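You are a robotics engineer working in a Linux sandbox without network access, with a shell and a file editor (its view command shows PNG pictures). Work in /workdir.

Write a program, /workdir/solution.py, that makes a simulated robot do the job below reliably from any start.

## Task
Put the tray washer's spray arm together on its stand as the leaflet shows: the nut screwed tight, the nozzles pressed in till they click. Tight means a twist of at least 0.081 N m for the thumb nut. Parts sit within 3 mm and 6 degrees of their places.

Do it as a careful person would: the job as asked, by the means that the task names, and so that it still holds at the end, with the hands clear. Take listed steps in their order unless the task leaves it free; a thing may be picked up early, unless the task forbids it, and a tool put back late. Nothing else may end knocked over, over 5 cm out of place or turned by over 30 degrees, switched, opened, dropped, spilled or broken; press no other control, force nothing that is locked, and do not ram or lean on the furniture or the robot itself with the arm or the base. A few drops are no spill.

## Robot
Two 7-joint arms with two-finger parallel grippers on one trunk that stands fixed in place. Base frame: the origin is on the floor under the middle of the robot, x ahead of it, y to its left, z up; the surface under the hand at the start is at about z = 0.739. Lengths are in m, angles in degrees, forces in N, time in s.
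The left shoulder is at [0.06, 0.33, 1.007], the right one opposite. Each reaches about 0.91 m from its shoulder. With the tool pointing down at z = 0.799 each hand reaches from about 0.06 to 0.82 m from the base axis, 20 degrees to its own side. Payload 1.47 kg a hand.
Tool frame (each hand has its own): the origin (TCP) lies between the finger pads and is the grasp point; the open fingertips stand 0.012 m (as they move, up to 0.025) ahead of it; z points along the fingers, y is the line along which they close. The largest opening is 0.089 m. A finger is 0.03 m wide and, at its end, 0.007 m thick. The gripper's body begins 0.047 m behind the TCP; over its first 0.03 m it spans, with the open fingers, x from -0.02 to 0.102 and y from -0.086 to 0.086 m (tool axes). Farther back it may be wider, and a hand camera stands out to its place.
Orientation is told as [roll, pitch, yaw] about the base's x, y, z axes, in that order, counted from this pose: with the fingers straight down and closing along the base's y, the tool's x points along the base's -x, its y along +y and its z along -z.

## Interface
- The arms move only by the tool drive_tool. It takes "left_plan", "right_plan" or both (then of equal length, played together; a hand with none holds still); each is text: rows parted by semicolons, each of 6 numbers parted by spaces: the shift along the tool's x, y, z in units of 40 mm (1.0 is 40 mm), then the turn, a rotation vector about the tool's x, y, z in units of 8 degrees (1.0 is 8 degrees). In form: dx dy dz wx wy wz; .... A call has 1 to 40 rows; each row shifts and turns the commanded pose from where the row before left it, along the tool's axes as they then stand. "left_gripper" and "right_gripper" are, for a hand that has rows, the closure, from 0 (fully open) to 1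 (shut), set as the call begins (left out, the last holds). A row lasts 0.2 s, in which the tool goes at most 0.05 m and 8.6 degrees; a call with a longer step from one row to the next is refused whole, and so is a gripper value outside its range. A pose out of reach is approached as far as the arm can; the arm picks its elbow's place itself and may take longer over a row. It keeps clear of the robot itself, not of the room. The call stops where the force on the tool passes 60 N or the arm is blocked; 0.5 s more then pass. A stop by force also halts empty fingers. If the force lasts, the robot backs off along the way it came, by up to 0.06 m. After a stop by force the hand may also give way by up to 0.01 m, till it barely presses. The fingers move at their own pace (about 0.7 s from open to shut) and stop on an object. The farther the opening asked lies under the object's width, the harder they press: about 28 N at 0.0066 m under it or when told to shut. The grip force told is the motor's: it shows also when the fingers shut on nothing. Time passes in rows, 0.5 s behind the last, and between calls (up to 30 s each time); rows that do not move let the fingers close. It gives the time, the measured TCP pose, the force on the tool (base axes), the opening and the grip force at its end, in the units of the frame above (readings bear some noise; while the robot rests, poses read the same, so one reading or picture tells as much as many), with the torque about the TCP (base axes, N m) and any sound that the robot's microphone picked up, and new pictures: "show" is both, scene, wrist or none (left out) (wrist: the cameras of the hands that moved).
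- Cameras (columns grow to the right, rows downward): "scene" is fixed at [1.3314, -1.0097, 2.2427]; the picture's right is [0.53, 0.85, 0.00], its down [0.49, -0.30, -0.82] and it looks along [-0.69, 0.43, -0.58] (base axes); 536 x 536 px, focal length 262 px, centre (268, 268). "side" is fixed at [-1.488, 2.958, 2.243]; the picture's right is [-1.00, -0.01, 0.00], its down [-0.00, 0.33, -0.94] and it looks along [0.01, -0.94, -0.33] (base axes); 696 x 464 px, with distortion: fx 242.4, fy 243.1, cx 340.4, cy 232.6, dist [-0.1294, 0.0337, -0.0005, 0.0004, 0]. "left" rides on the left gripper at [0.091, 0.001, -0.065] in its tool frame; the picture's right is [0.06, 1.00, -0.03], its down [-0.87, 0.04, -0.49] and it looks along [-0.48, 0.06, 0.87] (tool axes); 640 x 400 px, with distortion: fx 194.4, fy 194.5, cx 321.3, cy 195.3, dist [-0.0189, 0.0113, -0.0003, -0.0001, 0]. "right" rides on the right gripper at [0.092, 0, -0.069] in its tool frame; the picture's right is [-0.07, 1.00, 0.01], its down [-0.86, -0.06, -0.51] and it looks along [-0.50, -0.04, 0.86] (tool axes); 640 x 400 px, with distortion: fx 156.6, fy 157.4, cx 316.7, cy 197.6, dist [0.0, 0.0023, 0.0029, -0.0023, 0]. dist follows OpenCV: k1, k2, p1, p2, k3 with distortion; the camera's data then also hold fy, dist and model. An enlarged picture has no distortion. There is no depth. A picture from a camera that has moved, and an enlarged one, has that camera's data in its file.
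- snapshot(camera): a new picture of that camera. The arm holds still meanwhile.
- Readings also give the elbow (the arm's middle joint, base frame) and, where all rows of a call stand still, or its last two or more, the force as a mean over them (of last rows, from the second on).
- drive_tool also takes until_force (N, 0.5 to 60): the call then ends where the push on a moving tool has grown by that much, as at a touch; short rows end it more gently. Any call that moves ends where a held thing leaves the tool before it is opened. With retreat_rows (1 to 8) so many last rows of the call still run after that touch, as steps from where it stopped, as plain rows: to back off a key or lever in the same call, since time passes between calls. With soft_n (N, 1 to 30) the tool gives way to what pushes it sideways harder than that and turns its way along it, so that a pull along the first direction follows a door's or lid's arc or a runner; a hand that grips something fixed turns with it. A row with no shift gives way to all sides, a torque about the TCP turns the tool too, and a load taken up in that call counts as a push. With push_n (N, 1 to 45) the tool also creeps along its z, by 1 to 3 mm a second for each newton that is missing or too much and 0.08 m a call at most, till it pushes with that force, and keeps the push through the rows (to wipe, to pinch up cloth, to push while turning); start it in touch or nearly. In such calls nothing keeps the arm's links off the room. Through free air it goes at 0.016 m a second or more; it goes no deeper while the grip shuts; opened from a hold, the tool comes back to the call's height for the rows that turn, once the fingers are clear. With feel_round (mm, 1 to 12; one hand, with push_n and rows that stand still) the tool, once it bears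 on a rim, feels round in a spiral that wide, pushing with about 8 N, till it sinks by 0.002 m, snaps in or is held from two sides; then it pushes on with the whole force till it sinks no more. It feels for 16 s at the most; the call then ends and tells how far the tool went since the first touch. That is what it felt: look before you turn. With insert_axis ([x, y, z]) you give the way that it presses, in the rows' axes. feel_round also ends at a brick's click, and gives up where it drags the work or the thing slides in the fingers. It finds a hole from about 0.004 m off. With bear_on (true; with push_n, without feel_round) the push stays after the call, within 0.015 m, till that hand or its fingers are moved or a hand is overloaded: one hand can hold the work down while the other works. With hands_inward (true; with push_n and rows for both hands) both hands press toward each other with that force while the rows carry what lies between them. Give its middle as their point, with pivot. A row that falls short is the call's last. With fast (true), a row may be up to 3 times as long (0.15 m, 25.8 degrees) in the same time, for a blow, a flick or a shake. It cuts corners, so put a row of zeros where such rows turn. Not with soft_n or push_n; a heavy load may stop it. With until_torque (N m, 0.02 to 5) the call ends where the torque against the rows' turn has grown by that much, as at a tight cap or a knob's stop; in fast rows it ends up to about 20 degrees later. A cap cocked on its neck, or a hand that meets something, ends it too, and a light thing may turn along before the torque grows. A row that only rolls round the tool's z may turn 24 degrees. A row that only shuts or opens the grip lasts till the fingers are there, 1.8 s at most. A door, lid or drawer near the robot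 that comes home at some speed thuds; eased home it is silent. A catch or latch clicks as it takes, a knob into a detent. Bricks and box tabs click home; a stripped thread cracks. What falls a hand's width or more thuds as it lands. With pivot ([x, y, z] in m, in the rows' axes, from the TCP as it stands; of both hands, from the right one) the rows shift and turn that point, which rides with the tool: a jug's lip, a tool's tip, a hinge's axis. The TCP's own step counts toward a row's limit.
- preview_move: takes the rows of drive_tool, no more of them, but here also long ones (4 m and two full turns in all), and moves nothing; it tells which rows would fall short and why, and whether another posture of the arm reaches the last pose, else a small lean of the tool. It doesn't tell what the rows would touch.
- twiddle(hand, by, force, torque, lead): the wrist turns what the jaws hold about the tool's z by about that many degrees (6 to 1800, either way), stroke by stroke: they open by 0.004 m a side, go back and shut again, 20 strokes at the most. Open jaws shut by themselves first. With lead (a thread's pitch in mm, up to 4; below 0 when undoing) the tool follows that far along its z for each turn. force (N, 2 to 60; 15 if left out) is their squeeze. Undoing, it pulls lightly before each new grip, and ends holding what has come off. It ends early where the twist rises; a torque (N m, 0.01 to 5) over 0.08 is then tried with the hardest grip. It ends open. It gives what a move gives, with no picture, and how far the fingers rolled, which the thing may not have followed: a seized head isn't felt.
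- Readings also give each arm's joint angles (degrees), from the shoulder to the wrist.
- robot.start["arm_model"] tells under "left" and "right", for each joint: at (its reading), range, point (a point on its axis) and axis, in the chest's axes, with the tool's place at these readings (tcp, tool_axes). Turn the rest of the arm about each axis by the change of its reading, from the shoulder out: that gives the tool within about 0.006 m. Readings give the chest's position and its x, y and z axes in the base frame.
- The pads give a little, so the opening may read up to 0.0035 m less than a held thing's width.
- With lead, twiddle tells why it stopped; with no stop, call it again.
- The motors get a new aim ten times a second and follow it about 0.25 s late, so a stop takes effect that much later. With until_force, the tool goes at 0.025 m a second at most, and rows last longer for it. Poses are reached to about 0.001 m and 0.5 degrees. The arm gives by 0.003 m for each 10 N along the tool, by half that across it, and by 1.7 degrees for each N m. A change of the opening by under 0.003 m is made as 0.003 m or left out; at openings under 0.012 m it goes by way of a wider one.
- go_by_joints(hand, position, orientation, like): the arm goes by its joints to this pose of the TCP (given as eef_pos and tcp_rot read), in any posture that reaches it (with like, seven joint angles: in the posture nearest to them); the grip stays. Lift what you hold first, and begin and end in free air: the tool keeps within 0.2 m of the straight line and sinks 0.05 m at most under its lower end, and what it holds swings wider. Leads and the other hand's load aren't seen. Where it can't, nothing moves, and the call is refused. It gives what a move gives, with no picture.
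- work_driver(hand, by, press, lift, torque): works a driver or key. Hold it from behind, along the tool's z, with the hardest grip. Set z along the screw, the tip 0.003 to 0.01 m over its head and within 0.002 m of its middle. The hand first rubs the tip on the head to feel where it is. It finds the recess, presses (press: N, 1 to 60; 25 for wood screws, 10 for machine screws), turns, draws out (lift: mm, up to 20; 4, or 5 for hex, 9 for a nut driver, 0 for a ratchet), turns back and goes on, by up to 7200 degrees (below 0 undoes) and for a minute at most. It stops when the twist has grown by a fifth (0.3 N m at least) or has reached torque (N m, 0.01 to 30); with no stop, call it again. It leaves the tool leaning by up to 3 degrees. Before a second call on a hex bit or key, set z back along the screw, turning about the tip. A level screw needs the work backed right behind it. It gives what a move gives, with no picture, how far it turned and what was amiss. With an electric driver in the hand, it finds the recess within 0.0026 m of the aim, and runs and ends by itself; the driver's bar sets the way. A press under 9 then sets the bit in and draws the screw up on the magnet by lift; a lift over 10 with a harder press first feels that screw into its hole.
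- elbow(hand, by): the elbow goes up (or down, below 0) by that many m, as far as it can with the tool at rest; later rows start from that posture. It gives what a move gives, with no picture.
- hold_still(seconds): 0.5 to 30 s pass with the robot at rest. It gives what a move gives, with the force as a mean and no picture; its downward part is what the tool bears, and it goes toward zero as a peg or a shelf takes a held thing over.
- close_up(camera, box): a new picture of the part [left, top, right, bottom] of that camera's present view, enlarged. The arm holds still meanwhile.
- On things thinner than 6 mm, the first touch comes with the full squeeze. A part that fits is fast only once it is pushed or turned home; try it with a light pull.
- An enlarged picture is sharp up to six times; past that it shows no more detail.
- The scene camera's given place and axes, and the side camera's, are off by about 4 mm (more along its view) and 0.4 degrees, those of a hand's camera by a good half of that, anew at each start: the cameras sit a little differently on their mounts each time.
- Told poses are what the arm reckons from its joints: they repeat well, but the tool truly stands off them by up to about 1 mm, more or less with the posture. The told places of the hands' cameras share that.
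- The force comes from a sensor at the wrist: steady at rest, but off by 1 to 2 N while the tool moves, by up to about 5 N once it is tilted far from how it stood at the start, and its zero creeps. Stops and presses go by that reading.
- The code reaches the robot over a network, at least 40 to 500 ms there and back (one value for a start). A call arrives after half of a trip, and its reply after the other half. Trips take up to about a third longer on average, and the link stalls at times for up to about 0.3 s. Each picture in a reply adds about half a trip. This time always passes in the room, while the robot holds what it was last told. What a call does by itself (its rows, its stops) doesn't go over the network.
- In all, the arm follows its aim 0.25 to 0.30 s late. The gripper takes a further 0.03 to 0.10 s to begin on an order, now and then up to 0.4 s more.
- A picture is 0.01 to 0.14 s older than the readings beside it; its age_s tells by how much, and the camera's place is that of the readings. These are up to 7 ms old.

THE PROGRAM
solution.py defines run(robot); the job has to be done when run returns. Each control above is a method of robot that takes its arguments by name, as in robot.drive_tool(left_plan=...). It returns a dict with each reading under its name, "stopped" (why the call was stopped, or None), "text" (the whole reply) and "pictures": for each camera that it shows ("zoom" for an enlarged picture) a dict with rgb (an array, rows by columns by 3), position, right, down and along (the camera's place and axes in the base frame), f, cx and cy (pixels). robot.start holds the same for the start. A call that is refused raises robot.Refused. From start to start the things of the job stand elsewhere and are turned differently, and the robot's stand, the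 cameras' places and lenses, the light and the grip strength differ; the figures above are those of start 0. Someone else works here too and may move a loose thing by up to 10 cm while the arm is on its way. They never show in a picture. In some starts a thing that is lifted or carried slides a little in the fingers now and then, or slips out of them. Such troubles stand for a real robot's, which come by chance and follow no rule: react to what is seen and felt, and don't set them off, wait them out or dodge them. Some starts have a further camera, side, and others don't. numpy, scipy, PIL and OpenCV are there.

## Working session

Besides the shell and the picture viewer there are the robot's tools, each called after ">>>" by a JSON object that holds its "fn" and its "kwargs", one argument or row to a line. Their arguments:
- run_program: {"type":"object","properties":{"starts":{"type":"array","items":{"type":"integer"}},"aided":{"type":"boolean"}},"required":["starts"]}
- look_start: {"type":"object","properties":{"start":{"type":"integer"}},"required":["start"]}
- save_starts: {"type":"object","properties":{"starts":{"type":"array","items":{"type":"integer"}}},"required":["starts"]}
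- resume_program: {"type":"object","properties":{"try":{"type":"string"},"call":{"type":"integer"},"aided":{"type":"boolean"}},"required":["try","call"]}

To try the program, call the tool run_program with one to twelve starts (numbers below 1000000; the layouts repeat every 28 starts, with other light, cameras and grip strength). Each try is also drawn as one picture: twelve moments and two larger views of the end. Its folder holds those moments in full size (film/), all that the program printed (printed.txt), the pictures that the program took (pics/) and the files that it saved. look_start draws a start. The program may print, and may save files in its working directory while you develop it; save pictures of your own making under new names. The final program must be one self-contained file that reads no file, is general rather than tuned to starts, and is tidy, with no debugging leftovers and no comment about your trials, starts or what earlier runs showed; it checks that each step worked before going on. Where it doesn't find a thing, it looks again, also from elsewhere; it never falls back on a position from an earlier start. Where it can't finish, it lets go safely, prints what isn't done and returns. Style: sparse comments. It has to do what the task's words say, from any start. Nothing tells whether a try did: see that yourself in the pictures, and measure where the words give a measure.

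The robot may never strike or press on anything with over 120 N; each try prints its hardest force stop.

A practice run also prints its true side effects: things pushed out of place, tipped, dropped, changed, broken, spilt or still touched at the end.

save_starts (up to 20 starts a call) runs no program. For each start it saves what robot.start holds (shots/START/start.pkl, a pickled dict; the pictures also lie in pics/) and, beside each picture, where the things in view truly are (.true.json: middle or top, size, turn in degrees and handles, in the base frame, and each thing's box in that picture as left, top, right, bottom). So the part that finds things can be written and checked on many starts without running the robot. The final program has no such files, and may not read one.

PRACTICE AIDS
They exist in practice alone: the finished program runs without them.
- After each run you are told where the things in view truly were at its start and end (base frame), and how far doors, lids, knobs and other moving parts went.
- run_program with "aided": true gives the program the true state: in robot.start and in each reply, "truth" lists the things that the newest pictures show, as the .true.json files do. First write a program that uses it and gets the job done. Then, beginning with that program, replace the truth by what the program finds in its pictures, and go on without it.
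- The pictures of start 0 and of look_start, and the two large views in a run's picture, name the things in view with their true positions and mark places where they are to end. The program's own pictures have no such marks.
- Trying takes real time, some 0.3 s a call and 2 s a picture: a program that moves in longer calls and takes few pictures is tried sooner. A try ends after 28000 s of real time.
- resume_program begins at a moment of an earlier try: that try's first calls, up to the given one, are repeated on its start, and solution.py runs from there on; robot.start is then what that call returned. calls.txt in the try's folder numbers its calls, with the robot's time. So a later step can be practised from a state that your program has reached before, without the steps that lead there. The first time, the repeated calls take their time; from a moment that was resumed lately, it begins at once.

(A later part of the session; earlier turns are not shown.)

>>> {"fn": "run_program", "kwargs": {
  "starts": [1,3,7,8,10,27,39,14],
  "aided": true
}}

```text
start 1: the program ran to its end; ended at 290 s after 210 calls; force stops 0; side effects: none; picture: runs/041_start1/film.png
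truly, at the start (base frame, m): spindle stand middle [0.679, 0.051, 0.789], turned -88.0 degrees; black bearing ring middle [0.766, -0.118, 0.744], turned -79.0 degrees; yellow bearing ring middle [0.688, 0.319, 0.744], turned -59.0 degrees; spray arm middle [0.469, 0.272, 0.749], turned -106.0 degrees; red nozzle middle [0.52, -0.231, 0.76], turned 129.0 degrees; blue nozzle middle [0.583, -0.314, 0.76], turned -155.0 degrees; blue nozzle middle [0.551, -0.272, 0.76], turned -169.0 degrees; blue nozzle middle [0.565, -0.198, 0.76], turned -172.0 degrees; blue nozzle middle [0.596, -0.239, 0.76], turned -105.0 degrees; red nozzle middle [0.627, -0.28, 0.76], turned 37.0 degrees; thumb nut middle [0.664, 0.199, 0.747], turned -65.0 degrees; nozzle holder middle [0.574, -0.256, 0.748], turned -53.0 degrees
truly, at the end (base frame, m): spindle stand middle [0.679, 0.051, 0.789], turned -88.0 degrees; black bearing ring middle [0.679, 0.052, 0.789], turned -80.0 degrees; yellow bearing ring middle [0.679, 0.051, 0.82], turned -90.0 degrees; spray arm middle [0.68, 0.051, 0.805], turned 130.0 degrees; red nozzle middle [0.52, -0.231, 0.76], turned 129.0 degrees; blue nozzle middle [0.583, -0.314, 0.76], turned -155.0 degrees; blue nozzle middle [0.551, -0.272, 0.76], turned -169.0 degrees; blue nozzle middle [0.565, -0.198, 0.76], turned -172.0 degrees; blue nozzle middle [0.596, -0.239, 0.76], turned -105.0 degrees; red nozzle middle [0.627, -0.28, 0.76], turned 37.0 degrees; thumb nut middle [0.613, 0.146, 0.747], turned -22.0 degrees
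#117 the green nut has left the fingers
#209 the green nut was not found
Stopped: the green nut was not found. Not done: putting on the green nut, screwing the nut tight, pressing in a blue nozzle, pressing in a blue nozzle, pressing in a blue nozzle, pressing in a blue nozzle, pressing in a red nozzle, pressing in a red nozzle, trying the nut once more.

start 3: the program ran to its end; ended at 1000 s after 689 calls; force stops 0; side effects: none; picture: runs/041_start3/film.png
truly, at the start (base frame, m): spindle stand middle [0.717, -0.049, 0.788], turned -69.0 degrees; black bearing ring middle [0.705, 0.153, 0.744], turned -84.0 degrees; yellow bearing ring middle [0.71, -0.235, 0.744], turned -61.0 degrees; spray arm middle [0.483, 0.135, 0.748], turned -89.0 degrees; red nozzle middle [0.588, -0.198, 0.759], turned 164.0 degrees; blue nozzle middle [0.557, -0.264, 0.759], turned 73.0 degrees; blue nozzle middle [0.607, -0.244, 0.759], turned 131.0 degrees; blue nozzle middle [0.569, -0.151, 0.759], turned -171.0 degrees; blue nozzle middle [0.519, -0.171, 0.759], turned 24.0 degrees; red nozzle middle [0.538, -0.218, 0.759], turned 72.0 degrees; thumb nut middle [0.684, 0.241, 0.746], turned -61.0 degrees; nozzle holder middle [0.563, -0.208, 0.747], turned -68.0 degrees
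truly, at the end (base frame, m): spindle stand middle [0.719, -0.049, 0.788], turned -69.0 degrees; black bearing ring middle [0.719, -0.049, 0.787], turned -23.0 degrees; yellow bearing ring middle [0.719, -0.049, 0.817], turned -12.0 degrees; spray arm middle [0.719, -0.049, 0.802], turned -51.0 degrees; red nozzle middle [0.588, -0.198, 0.759], turned 164.0 degrees; blue nozzle middle [0.648, 0.033, 0.748], turned -125.0 degrees; blue nozzle middle [0.749, -0.086, 0.815], turned 172.0 degrees; blue nozzle middle [0.779, -0.124, 0.815], turned -34.0 degrees; blue nozzle middle [0.688, -0.011, 0.815], turned 76.0 degrees; red nozzle middle [0.538, -0.218, 0.759], turned 72.0 degrees; thumb nut middle [0.719, -0.049, 0.831], turned 38.0 degrees
#45 the fingers missed the black ring
#59 the black ring has left the fingers
#137 the bar has left the fingers
#361 the blue nozzle has left the fingers
#411 the blue nozzle has left the fingers
#583 the blue nozzle has left the fingers
#687 the blue nozzle was not found
Stopped: the blue nozzle was not found. Not done: pressing in a blue nozzle, pressing in a red nozzle, pressing in a red nozzle, trying the nut once more.

start 7: the program ran to its end; ended at 1040 s after 784 calls; force stops 0; side effects: none; picture: runs/041_start7/film.png
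truly, at the start (base frame, m): spindle stand middle [0.588, -0.028, 0.783], turned 127.0 degrees; yellow bearing ring middle [0.677, -0.267, 0.739], turned 55.0 degrees; black bearing ring middle [0.604, -0.312, 0.739], turned 82.0 degrees; spray arm middle [0.855, -0.169, 0.744], turned 57.0 degrees; red nozzle middle [0.688, 0.173, 0.754], turned 16.0 degrees; blue nozzle middle [0.658, 0.242, 0.754], turned -135.0 degrees; blue nozzle middle [0.679, 0.288, 0.754], turned -26.0 degrees; blue nozzle middle [0.638, 0.196, 0.754], turned -141.0 degrees; blue nozzle middle [0.708, 0.22, 0.754], turned -120.0 degrees; red nozzle middle [0.729, 0.266, 0.754], turned -62.0 degrees; thumb nut middle [0.55, 0.23, 0.741], turned 102.0 degrees; leaflet middle [0.337, 0.002, 0.863], turned 89.0 degrees; descaling basin middle [0.31, 0.479, 0.778], turned 121.0 degrees; nozzle holder middle [0.683, 0.231, 0.742], turned 66.0 degrees
truly, at the end (base frame, m): spindle stand middle [0.588, -0.028, 0.783], turned 127.0 degrees; yellow bearing ring middle [0.589, -0.028, 0.783], turned 87.0 degrees; black bearing ring middle [0.588, -0.029, 0.813], turned 114.0 degrees; spray arm middle [0.589, -0.029, 0.798], turned 100.0 degrees; red nozzle middle [0.615, -0.172, 0.811], turned 42.0 degrees; blue nozzle middle [0.571, 0.067, 0.811], turned 72.0 degrees; blue nozzle middle [0.606, -0.124, 0.81], turned 171.0 degrees; blue nozzle middle [0.597, -0.077, 0.81], turned 148.0 degrees; blue nozzle middle [0.58, 0.019, 0.811], turned -80.0 degrees; red nozzle middle [0.562, 0.114, 0.81], turned -126.0 degrees; thumb nut middle [0.588, -0.028, 0.827], turned 114.0 degrees; citric acid box middle [0.363, -0.439, 0.759], turned 79.0 degrees; descaling basin middle [0.31, 0.479, 0.778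], turned 121.0 degrees
#200 the blue nozzle has left the fingers
#283 the blue nozzle has left the fingers
#425 the blue nozzle has left the fingers
The spray arm is assembled.

start 8: the program ran to its end; ended at 894 s after 637 calls; force stops 0; side effects: none; picture: runs/041_start8/film.png
truly, at the start (base frame, m): spindle stand middle [0.642, 0.012, 0.798], turned 91.0 degrees; yellow bearing ring middle [0.594, -0.153, 0.753], turned 108.0 degrees; black bearing ring middle [0.627, -0.384, 0.753], turned 75.0 degrees; spray arm middle [0.845, -0.173, 0.757], turned 102.0 degrees; red nozzle middle [0.704, 0.277, 0.768], turned 59.0 degrees; blue nozzle middle [0.75, 0.246, 0.768], turned -37.0 degrees; blue nozzle middle [0.675, 0.235, 0.768], turned -133.0 degrees; blue nozzle middle [0.693, 0.161, 0.768], turned 59.0 degrees; blue nozzle middle [0.647, 0.192, 0.768], turned 57.0 degrees; red nozzle middle [0.721, 0.204, 0.768], turned -19.0 degrees; thumb nut middle [0.599, 0.239, 0.755], turned 65.0 degrees; leaflet middle [0.417, 0.089, 0.87], turned 79.0 degrees; descaling basin middle [0.41, 0.462, 0.792], turned 134.0 degrees; nozzle holder middle [0.698, 0.219, 0.756], turned 56.0 degrees; citric acid box middle [0.29, -0.413, 0.772], turned 97.0 degrees
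truly, at the end (base frame, m): spindle stand middle [0.642, 0.012, 0.798], turned 88.0 degrees; yellow bearing ring middle [0.642, 0.012, 0.797], turned 119.0 degrees; black bearing ring middle [0.642, 0.012, 0.828], turned 101.0 degrees; spray arm middle [0.642, 0.012, 0.813], turned 36.0 degrees; red nozzle middle [0.762, 0.099, 0.825], turned 116.0 degrees; blue nozzle middle [0.561, -0.046, 0.826], turned -98.0 degrees; blue nozzle middle [0.601, -0.017, 0.826], turned -154.0 degrees; blue nozzle middle [0.722, 0.07, 0.826], turned 143.0 degrees; blue nozzle middle [0.682, 0.041, 0.826], turned -29.0 degrees; red nozzle middle [0.521, -0.075, 0.826], turned -2.0 degrees; thumb nut middle [0.642, 0.012, 0.842], turned 159.0 degrees; descaling basin middle [0.41, 0.462, 0.792], turned 134.0 degrees; citric acid box middle [0.29, -0.413, 0.772], turned 97.0 degrees
#316 the blue nozzle has left the fingers
The spray arm is assembled.

start 10: the program ran to its end; ended at 813 s after 563 calls; force stops 0; side effects: none; picture: runs/041_start10/film.png
truly, at the start (base frame, m): spindle stand middle [0.629, -0.024, 0.785], turned 76.0 degrees; yellow bearing ring middle [0.673, -0.18, 0.743], turned 94.0 degrees; black bearing ring middle [0.639, -0.285, 0.743], turned 79.0 degrees; spray arm middle [0.825, -0.151, 0.747], turned 86.0 degrees; red nozzle middle [0.702, 0.174, 0.757], turned -174.0 degrees; blue nozzle middle [0.753, 0.224, 0.757], turned -126.0 degrees; blue nozzle middle [0.701, 0.223, 0.757], turned 92.0 degrees; blue nozzle middle [0.704, 0.126, 0.757], turned 27.0 degrees; blue nozzle middle [0.754, 0.176, 0.757], turned -55.0 degrees; red nozzle middle [0.756, 0.127, 0.757], turned 63.0 degrees; thumb nut middle [0.566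, 0.1, 0.745], turned 116.0 degrees; leaflet middle [0.429, -0.118, 0.868], turned 93.0 degrees; descaling basin middle [0.337, 0.392, 0.779], turned 129.0 degrees; citric acid box middle [0.382, -0.435, 0.801], turned 45.0 degrees; nozzle holder middle [0.728, 0.175, 0.746], turned 92.0 degrees
truly, at the end (base frame, m): spindle stand middle [0.629, -0.024, 0.785], turned 76.0 degrees; yellow bearing ring middle [0.629, -0.024, 0.785], turned 108.0 degrees; black bearing ring middle [0.629, -0.024, 0.814], turned 118.0 degrees; spray arm middle [0.629, -0.024, 0.799], turned 90.0 degrees; red nozzle middle [0.702, 0.174, 0.757], turned -174.0 degrees; blue nozzle middle [0.629, -0.118, 0.812], turned -94.0 degrees; blue nozzle middle [0.629, -0.071, 0.812], turned 92.0 degrees; blue nozzle middle [0.667, 0.137, 0.747], turned 1.0 degrees; blue nozzle middle [0.629, 0.022, 0.812], turned -57.0 degrees; red nozzle middle [0.756, 0.127, 0.757], turned 63.0 degrees; thumb nut middle [0.629, -0.024, 0.827], turned 170.0 degrees; citric acid box middle [0.382, -0.435, 0.801], turned 45.0 degrees; descaling basin middle [0.337, 0.392, 0.779], turned 129.0 degrees
#79 the bar has left the fingers
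#140 the black ring has left the fingers
#282 the blue nozzle has left the fingers
#332 the blue nozzle has left the fingers
#562 the blue nozzle was not found
Stopped: the blue nozzle was not found. Not done: pressing in a blue nozzle, pressing in a red nozzle, pressing in a red nozzle, trying the nut once more.

start 27: the program ran to its end; ended at 1069 s after 744 calls; force stops 0; side effects: none; picture: runs/041_start27/film.png
truly, at the start (base frame, m): spindle stand middle [0.687, -0.005, 0.797], turned -83.0 degrees; black bearing ring middle [0.792, 0.299, 0.753], turned -119.0 degrees; yellow bearing ring middle [0.731, 0.197, 0.753], turned -126.0 degrees; spray arm middle [0.614, 0.309, 0.758], turned -94.0 degrees; red nozzle middle [0.643, -0.2, 0.768], turned 174.0 degrees; blue nozzle middle [0.552, -0.131, 0.768], turned 171.0 degrees; blue nozzle middle [0.622, -0.154, 0.768], turned -26.0 degrees; blue nozzle middle [0.601, -0.108, 0.768], turned 88.0 degrees; blue nozzle middle [0.573, -0.176, 0.768], turned 64.0 degrees; red nozzle middle [0.594, -0.222, 0.768], turned 170.0 degrees; thumb nut middle [0.76, -0.182, 0.756], turned -109.0 degrees; nozzle holder middle [0.597, -0.165, 0.757], turned -66.0 degrees
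truly, at the end (base frame, m): spindle stand middle [0.687, -0.006, 0.797], turned -83.0 degrees; black bearing ring middle [0.686, -0.006, 0.796], turned -148.0 degrees; yellow bearing ring middle [0.687, -0.006, 0.826], turned -79.0 degrees; spray arm middle [0.687, -0.006, 0.812], turned -89.0 degrees; red nozzle middle [0.684, 0.138, 0.824], turned 166.0 degrees; blue nozzle middle [0.686, 0.042, 0.824], turned 138.0 degrees; blue nozzle middle [0.685, 0.09, 0.824], turned -137.0 degrees; blue nozzle middle [0.688, -0.055, 0.824], turned 60.0 degrees; blue nozzle middle [0.689, -0.103, 0.824], turned 50.0 degrees; red nozzle middle [0.689, -0.151, 0.824], turned -101.0 degrees; thumb nut middle [0.687, -0.006, 0.84], turned 95.0 degrees
#65 the bar has left the fingers
#66 the left hand was stopped on its way: stopped (left hand): the held thing left the tool; the commanded pose is now the measured one
#102 the bar has left the fingers
#447 the blue nozzle has left the fingers
#611 the red nozzle has left the fingers
The spray arm is assembled.

start 39: the program ran to its end; ended at 1101 s after 836 calls; force stops 0; side effects: none; picture: runs/041_start39/film.png
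truly, at the start (base frame, m): spindle stand middle [0.618, -0.047, 0.795], turned 91.0 degrees; yellow bearing ring middle [0.596, -0.472, 0.753], turned 104.0 degrees; black bearing ring middle [0.644, -0.233, 0.753], turned 50.0 degrees; spray arm middle [0.739, -0.311, 0.757], turned 92.0 degrees; red nozzle middle [0.679, 0.149, 0.767], turned -85.0 degrees; blue nozzle middle [0.728, 0.134, 0.767], turned -9.0 degrees; blue nozzle middle [0.706, 0.241, 0.767], turned 74.0 degrees; blue nozzle middle [0.692, 0.195, 0.767], turned -115.0 degrees; blue nozzle middle [0.742, 0.18, 0.767], turned -179.0 degrees; red nozzle middle [0.755, 0.226, 0.767], turned 74.0 degrees; thumb nut middle [0.556, 0.126, 0.755], turned 50.0 degrees; leaflet middle [0.408, -0.038, 0.873], turned 89.0 degrees; descaling basin middle [0.42, 0.371, 0.789], turned 68.0 degrees; nozzle holder middle [0.717, 0.187, 0.756], turned 74.0 degrees
truly, at the end (base frame, m): spindle stand middle [0.618, -0.048, 0.795], turned 91.0 degrees; yellow bearing ring middle [0.618, -0.048, 0.794], turned 149.0 degrees; black bearing ring middle [0.618, -0.048, 0.823], turned 59.0 degrees; spray arm middle [0.618, -0.048, 0.809], turned 70.0 degrees; red nozzle middle [0.571, -0.178, 0.821], turned -74.0 degrees; blue nozzle middle [0.602, -0.091, 0.821], turned -11.0 degrees; blue nozzle middle [0.587, -0.135, 0.821], turned -4.0 degrees; blue nozzle middle [0.633, -0.005, 0.821], turned -126.0 degrees; blue nozzle middle [0.649, 0.039, 0.821], turned 85.0 degrees; red nozzle middle [0.665, 0.082, 0.821], turned 3.0 degrees; thumb nut middle [0.618, -0.048, 0.836], turned -121.0 degrees; citric acid box middle [0.345, -0.588, 0.772], turned 56.0 degrees; descaling basin middle [0.42, 0.371, 0.789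], turned 68.0 degrees
#69 the bar has left the fingers
#104 the bar has left the fingers
#180 the green nut has left the fingers
#629 the blue nozzle has left the fingers
#751 the red nozzle has left the fingers
The spray arm is assembled.

start 14: the program ran to its end; ended at 261 s after 186 calls; force stops 0; side effects: wj hub nut on the floor; picture: runs/041_start14/film.png
truly, at the start (base frame, m): spindle stand middle [0.619, -0.113, 0.784], turned 93.0 degrees; yellow bearing ring middle [0.496, -0.321, 0.739], turned 87.0 degrees; black bearing ring middle [0.598, -0.401, 0.739], turned 60.0 degrees; spray arm middle [0.881, -0.298, 0.744], turned 99.0 degrees; red nozzle middle [0.702, 0.14, 0.755], turned 0.0 degrees; blue nozzle middle [0.775, 0.123, 0.755], turned 81.0 degrees; blue nozzle middle [0.677, 0.184, 0.755], turned -167.0 degrees; blue nozzle middle [0.728, 0.096, 0.755], turned 55.0 degrees; blue nozzle middle [0.724, 0.211, 0.755], turned -123.0 degrees; red nozzle middle [0.75, 0.167, 0.755], turned 156.0 degrees; thumb nut middle [0.583, 0.003, 0.742], turned 93.0 degrees; leaflet middle [0.392, -0.055, 0.858], turned 99.0 degrees; descaling basin middle [0.35, 0.288, 0.774], turned 41.0 degrees
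truly, at the end (base frame, m): spindle stand middle [0.619, -0.113, 0.784], turned 93.0 degrees; black bearing ring middle [0.619, -0.113, 0.813], turned 90.0 degrees; spray arm middle [0.619, -0.113, 0.799], turned 70.0 degrees; red nozzle middle [0.702, 0.14, 0.755], turned 0.0 degrees; blue nozzle middle [0.775, 0.123, 0.755], turned 81.0 degrees; blue nozzle middle [0.677, 0.184, 0.755], turned -167.0 degrees; blue nozzle middle [0.728, 0.096, 0.755], turned 55.0 degrees; blue nozzle middle [0.724, 0.211, 0.755], turned -123.0 degrees; red nozzle middle [0.75, 0.167, 0.755], turned 156.0 degrees; citric acid box middle [0.379, -0.62, 0.761], turned 101.0 degrees
#119 the green nut has left the fingers
#184 the green nut was not found
Stopped: the green nut was not found. Not done: putting on the green nut, screwing the nut tight, pressing in a blue nozzle, pressing in a blue nozzle, pressing in a blue nozzle, pressing in a blue nozzle, pressing in a red nozzle, pressing in a red nozzle, trying the nut once more.
```

```bash
cd /workdir && wc -l src/*.py && cat build.sh && cat dev/lg.sh && ls runs | tail -30
```

```text
  109 src/a_geom.py
   60 src/b_kin.py
  116 src/c_view.py
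   56 src/d_fit.py
  164 src/e_parts.py
  121 src/f_find.py
   92 src/g_leaflet.py
  283 src/h_hand.py
  287 src/i_bench.py
  300 src/j_fetch.py
  397 src/k_job.py
 1985 total
#!/bin/sh
cd /workdir && cat src/*.py "$@" > solution.py && python3 -m py_compile solution.py && wc -l solution.py
#!/bin/sh
# lg.sh RUN from to [width]
awk -v a=$2 -v b=$3 'match($0,/^ *#[0-9]+/){n=substr($1,2)+0} n>=a && n<=b' /workdir/runs/$1/log.txt | sed -e 's/^ *//' -e 's/ t[0-9]* drive / /' -e 's/stopped in row \([0-9]*\): \(.\{20\}\).*/stop\1 \2/' -e 's/ y0.0 t0.0//' -e 's/stops so far[^|]*//' | cut -c1-${4:-170}
033_start4
033_start44
033_start7
033_start8
034_start34
035_start44
036_start4
037_start0
037_start12
037_start17
037_start18
037_start19
037_start21
037_start22
037_start24
037_start25
037_start34
037_start4
037_start44
038_start44
039_start44
040_start44
041_start1
041_start10
041_start14
041_start27
041_start3
041_start39
041_start7
041_start8
```

```bash
cd /workdir && cat src/a_geom.py src/b_kin.py src/c_view.py src/d_fit.py
```

```text
"""Assembles the tray washer's spray arm on its stand as the leaflet shows."""
import copy
import itertools
from contextlib import suppress
from functools import partial

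import cv2
import numpy as np
from scipy import ndimage
from scipy.spatial.distance import cdist
from scipy.spatial.transform import Rotation

HANDS = ("left", "right")
SIDE = {"left": 1, "right": -1}
UP = np.array([0.0, 0.0, 1.0])
TOOL_DOWN = np.diag([-1.0, 1.0, -1.0])


class Trouble(Exception):
    """A step did not work out."""


class Missing(Trouble):
    """A part is nowhere to be seen."""


# ---------------------------------------------------------------- geometry

def unit(v):
    v = np.asarray(v, float)
    return v / np.maximum(np.linalg.norm(v, axis=-1, keepdims=True), 1e-12)


def norm(v):
    return float(np.linalg.norm(v))


def wrap(angle, period=360.0):
    return (angle + period / 2) % period - period / 2


def heading(degrees):
    a = np.radians(degrees)
    return np.array([np.cos(a), np.sin(a), 0.0])


def bearing(v):
    return float(np.degrees(np.arctan2(v[1], v[0])))


def at_height(p, z):
    return np.array([p[0], p[1], z], float)


def rot(vector):
    return cv2.Rodrigues(np.asarray(vector, float))[0]


def rot_vector(matrix):
    return Rotation.from_matrix(matrix).as_rotvec()


def turn(axis, degrees):
    return rot(unit(axis) * np.radians(degrees))


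def angle_between(a, b):
    return float(np.degrees(np.arccos(np.clip(unit(a) @ unit(b), -1, 1))))


def tool_axes(yaw, lean=0.0, side=0.0):
    """Fingers down and the camera looking toward yaw; lean swings the tips that way, side to its left."""
    return turn(UP, yaw) @ turn([1, 0, 0], side) @ turn([0, -1, 0], lean) @ TOOL_DOWN


def tool_yaw(pose):
    return bearing(np.cross(pose[1][:, 1], UP))


def between(a, b, step, degrees):
    """Evenly spaced poses after pose a, up to pose b."""
    w = rot_vector(a[1].T @ b[1])
    n = int(max(1, np.ceil(norm(b[0] - a[0]) / step), np.ceil(np.degrees(norm(w)) / degrees)))
    return [(a[0] + (b[0] - a[0]) * i / n, a[1] @ rot(w * i / n)) for i in range(1, n + 1)]


def raised(pose, by):
    return pose[0] + UP * by, pose[1]


def cheapest(options, extra):
    """The (total cost, option) that is least among (cost, option) pairs once extra(option) is added."""
    best = (np.inf, None)
    for cost, option in sorted(options, key=lambda pair: pair[0]):
        if cost >= best[0]:
            break
        best = min(best, (cost + extra(option), option), key=lambda pair: pair[0])
    return best


def grid(*axes):
    return np.stack(np.meshgrid(*axes, indexing="ij"), -1).reshape(-1, len(axes))


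def tip_length(width):
    """How far the fingertips stand ahead of the TCP at this opening."""
    return float(np.interp(width, [0, 0.02, 0.035, 0.053, 0.07, 0.089], [0.025, 0.025, 0.0245, 0.0225, 0.0185, 0.012]))


# ---------------------------------------------------------------- arm model

STRETCHED = np.radians(30)
STRAIGHT_WRIST = np.radians(8)
ELBOW_OFFSET = 0.40


class Kinematics:
    def __init__(self, model, chest):
        self.zero = np.radians(model["at"])
        self.limits = np.radians(model["range"])
        self.points = np.array(model["point"] + [model["tcp"]]) + chest
        self.axes = unit(model["axis"])
        self.tool = Rotation.from_matrix(np.array(model["tool_axes"]).T).as_matrix()
        self.shoulder = self.points[0]
        self.sense = np.sign(self.axes[0][2])

    def forward(self, q):
        """A point on each joint's axis and the TCP, the joints' axes, and the tool's axes."""
        points, axes, R = [self.points[0]], [], np.eye(3)
        for i in range(7):
            axes.append(R @ self.axes[i])
            R = R @ rot(self.axes[i] * (q[i] - self.zero[i]))
            points.append(points[-1] + R @ (self.points[i + 1] - self.points[i]))
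        return np.array(points), np.array(axes), R @ self.tool

    def pose(self, q):
        points, _, R = self.forward(q)
        return points[7], R

    def solve(self, q, pose):
        """The posture near q, with the same twist of the upper arm, that reaches the pose; or None."""
        q, joints = np.array(q, float), [0, 1, 3, 4, 5, 6]
        for _ in range(15):
            points, axes, R = self.forward(q)
            error = np.r_[pose[0] - points[7], cv2.Rodrigues(pose[1] @ R.T)[0].ravel()]
            if norm(error) < 3e-4:
                inside = np.minimum(q - self.limits[:, 0], self.limits[:, 1] - q).min() > np.radians(3)
                return q if inside and q[3] > STRETCHED and q[5] > STRAIGHT_WRIST else None
            J = np.hstack([np.cross(axes, points[7] - points[:7]), axes]).T[:, joints]
            change = J.T @ np.linalg.solve(J @ J.T + 1e-5 * np.eye(6), error)
            q[joints] += change * min(1.0, 0.5 / np.abs(change).max())
        return None

    def elbow_up(self, pose):
        """The posture with the elbow straight above the line from shoulder to wrist, or None."""
        p, R = pose
        out = p - 0.247 * R[:, 2] - self.shoulder
        if norm(out) > 0.73:
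            return None
        way = heading(bearing(out))
        lean = np.arctan2(R[:, 2] @ way, -R[2, 2])
        wrist = out - 0.076 * (way * np.cos(lean) + UP * np.sin(lean))
        d = np.clip(norm(wrist), 0.15, 0.64)
        upper, fore = 0.2977, 0.3512
        q2 = np.arctan2(wrist @ way, wrist[2]) - np.arccos((d * d + upper ** 2 - fore ** 2) / (2 * d * upper)) - 0.177
        q4 = np.pi - np.arccos((upper ** 2 + fore ** 2 - d * d) / (2 * upper * fore)) + ELBOW_OFFSET
        q7 = np.radians(wrap(self.sense * (bearing(out) - tool_yaw(pose)) - 180))
        seed = [self.sense * np.radians(bearing(out)), q2, 0, q4, 0, np.pi - q2 - q4 - lean, q7]
        return self.solve(seed, pose)


# ---------------------------------------------------------------- pictures

HUES = {"red": (-3, 24), "yellow": (48, 13), "green": (118, 42), "blue": (214, 22)}


def ramp(value, low, high):
    return np.clip((value - low) / (high - low), 0, 1)


class Colours:
    """Lightness, hue and saturation of log colours, against the plain background among the samples."""

    def __init__(self, tone, samples):
        tint = samples - samples.mean(1, keepdims=True)
        plain = samples[np.argsort(np.abs(tint - np.median(tint, 0)).sum(1))[:int(0.85 * len(samples))]]
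        plain = plain[np.argsort(plain.mean(1))[int(0.45 * len(plain)):int(0.85 * len(plain))]]
        r, g, b = np.moveaxis(tone - np.median(plain, 0), -1, 0)
        warm, lime = r - (g + b) / 2, (g - b) * 0.866
        self.light = (r + g + b) / 3
        self.hue = np.degrees(np.arctan2(lime, warm))
        self.saturation = np.hypot(warm, lime)

    def like(self, name):
        if name == "black":
            return ramp(-self.light, 0.25, 0.55) * ramp(self.saturation, 0.34, 0.24)
        if name == "stand":
            return ramp(-self.light, 0.15, 0.35) * ramp(self.saturation * np.cos(np.radians(self.hue - 216)), 0.04, 0.1) \
                * ramp(self.saturation, 0.55, 0.4)
        hue, spread = HUES[name]
        return ramp(self.saturation, *((0.15, 0.3) if name == "green" else (0.26, 0.42))) \
            * ramp(np.abs(wrap(self.hue - hue)), 1.3 * spread, 0.7 * spread)


class Camera:
    def __init__(self, picture):
        self.height, self.width = np.shape(picture["rgb"])[:2]
        self.origin = np.array(picture["position"], float)
        self.axes = np.array([picture["right"], picture["down"], picture["along"]], float)
        self.f = np.array([picture["f"], picture.get("fy", picture["f"])], float)
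        self.centre = np.array([picture["cx"], picture["cy"]], float) - 0.5
        self.dist = np.array(picture.get("dist", np.zeros(5)), float)

    def carried(self, old, new):
        camera, R = copy.copy(self), new[1] @ old[1].T
        camera.origin, camera.axes = new[0] + R @ (self.origin - old[0]), self.axes @ R.T
        return camera

    def distort(self, xy):
        if not self.dist.any():
            return xy
        k1, k2, p1, p2, k3 = self.dist
        x, y = xy[..., 0], xy[..., 1]
        r2 = np.minimum(x * x + y * y, 7.0)
        gain = 1 + r2 * (k1 + r2 * (k2 + r2 * k3))
        return np.stack([x * gain + 2 * p1 * x * y + p2 * (r2 + 2 * x * x),
                         y * gain + p1 * (r2 + 2 * y * y) + 2 * p2 * x * y], -1)

    def project(self, points):
        c = (np.asarray(points) - self.origin) @ self.axes.T
        pixels = self.distort(c[..., :2] / np.maximum(c[..., 2:], 1e-3)) * self.f + self.centre
        ahead = np.hypot(c[..., 0], c[..., 1]) < 3.5 * c[..., 2]
        return np.where(ahead[..., None], pixels, -1e4)

    def frames(self, points, border=4):
        pixels = self.project(points)
        return ((pixels > border) & (pixels < np.array([self.width, self.height]) - border)).all(-1)


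class View(Camera):
    """A hand's picture; open is 1 where nothing is known to block the view."""

    def __init__(self, picture, pose, opening):
        super().__init__(picture)
        self.pose, self.opening = pose, opening
        self.image = cv2.GaussianBlur(np.asarray(picture["rgb"], np.float32) + 12, (0, 0), 0.8)
        self.tone = np.log(self.image)
        self.open = np.ones((self.height, self.width), np.float32)
        self.mask_gripper()
        self.colours = Colours(self.tone, self.tone[::4, ::4][self.open[::4, ::4] >= self.open[::4, ::4].mean()])

    @staticmethod
    def sample(image, pixels):
        pixels = np.asarray(pixels, np.float32)
        flat = pixels.reshape(-1, 2)
        padded = np.vstack([flat, np.zeros((1024 - len(flat) % 1024, 2), np.float32)]).reshape(-1, 1024, 2)
        values = cv2.remap(np.asarray(image, np.float32), padded, None, cv2.INTER_LINEAR)
        return values.reshape((-1,) + image.shape[2:])[:len(flat)].reshape(pixels.shape[:-1] + image.shape[2:])

    def shows(self, points):
        return self.sample(self.open, self.project(points)) > 0.99

    def hull(self, points):
        mask = np.zeros((self.height, self.width), np.uint8)
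        pixels = self.project(points).reshape(-1, 2)
        pixels = pixels[pixels[:, 0] > -9e3]
        if len(pixels) > 2:
            cv2.fillConvexPoly(mask, cv2.convexHull(np.round(pixels).astype(np.int32)), 1)
        return mask > 0

    def without(self, *bodies):
        view = copy.copy(self)
        for points in bodies:
            view.open = view.open * ~self.hull(points)
        return view

    def mask_gripper(self):
        (p, R), w, tip = self.pose, self.opening / 2, tip_length(self.opening)
        body = self.hull(p + grid([-0.02, 0.05], np.linspace(-0.045, 0.045, 9), [-0.062, -0.054]) @ R.T)
        self.open[np.maximum.accumulate(body, 0)] = 0
        for s in (-1, 1):
            for box in (grid([-0.016, 0.016], s * np.array([w, w + 0.009]), [tip + 0.001, -0.03]),
                        grid([-0.016, 0.016], s * np.array([w, w + 0.015]), [tip - 0.017, -0.03]),
                        grid([-0.02, 0.02], s * np.linspace(w, w + 0.04, 5), [tip - 0.04, -0.06])):
                self.open[self.hull(p + box @ R.T)] = 0


# ---------------------------------------------------------------- fitting outlines to pictures

def edge_profiles(view, outline, x, reach, samples):
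    """Edge strength across each visible point of an outline, and how each parameter shifts that point."""
    points, tangents, visible = outline(x, view)
    pixels = view.project(points)
    along = unit(view.project(points + 1e-4 * tangents) - pixels)
    across = along[:, ::-1] * [1, -1]
    shifts = np.stack([((view.project(outline(x + 0.01 * d, view)[0]) - pixels) * across).sum(1) * 100
                       for d in np.diag(reach)], 1)
    span = np.linalg.norm(shifts, axis=1) * 1.3 + 4
    keep = visible & view.shows(points) & (span < 400)
    pixels, along, across, shifts, span = (a[keep] for a in (pixels, along, across, shifts, span))
    line = pixels[:, None] + across[:, None] * (span[:, None] * np.linspace(-1, 1, samples))[..., None]
    usual = np.exp(view.sample(view.tone, line).mean(1, keepdims=True)) + 5
    slope, askew = (np.linalg.norm((view.sample(view.image, line + d) - view.sample(view.image, line - d)) / usual, axis=2)
                    for d in (across[:, None], along[:, None]))
    strength = np.maximum(slope - askew, 0) * (view.sample(view.open, line) > 0.99)
    nearby = ndimage.maximum_filter1d(strength, samples // 3, axis=1)
    return strength / (nearby + 0.08), shifts / span[:, None] * (samples // 2)


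def fit(views, outline, start, reach, rounds=(1, 0.4, 0.15), samples=121):
    """The parameters within reach of start that lay the outline on the pictures' edges, and how well (0 to 1)."""
    def places(trials):
        return np.clip(np.rint(trials @ shifts.T).astype(int) + samples // 2, 0, samples - 1)

    x, random, quality = np.array(start, float), np.random.default_rng(0), 0.0
    offsets = np.arange(samples) - samples // 2
    for share in rounds:
        step = np.array(reach, float) * share
        strength, shifts = (np.vstack(a) for a in zip(*[edge_profiles(v, outline, x, step, samples) for v in views]))
        if len(strength) < 12:
            return x, 0.0
        best, rows = np.zeros(len(x)), np.arange(len(strength))
        for spread, blur, count in ((1, 4, 1500), (0.4, 2.5, 500), (0.15, 1.5, 300)):
            trials = np.vstack([best, best + spread * random.uniform(-1, 1, (count, len(x)))])
            smooth = ndimage.gaussian_filter1d(strength, blur, axis=1)
            best = trials[smooth[rows, places(trials)].mean(1).argmax()]
        for width in (6, 6, 5, 5, 4, 4):
            pull = smooth * np.exp(-0.5 * ((offsets - (shifts @ best)[:, None]) / (2 * width)) ** 2)
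            miss = offsets[pull.argmax(1)] - shifts @ best
            weighted = shifts.T * pull.max(1) / (1 + (2 * miss / width) ** 2)
            best = best + np.linalg.solve(weighted @ shifts + 20 * np.eye(len(x)), weighted @ miss)
        x, quality = x + best * step, float(smooth[rows, places(best)].mean())
    return x, quality


def lines(ends, count):
    """Points and directions along straight edges, each given by its two ends."""
    ends = np.asarray(ends, float)
    a, d = ends[:, :1], ends[:, 1:] - ends[:, :1]
    points = a + d * ((np.arange(count) + 0.5) / count)[:, None]
    return points.reshape(-1, 3), np.repeat(unit(d[:, 0]), count, 0)
```

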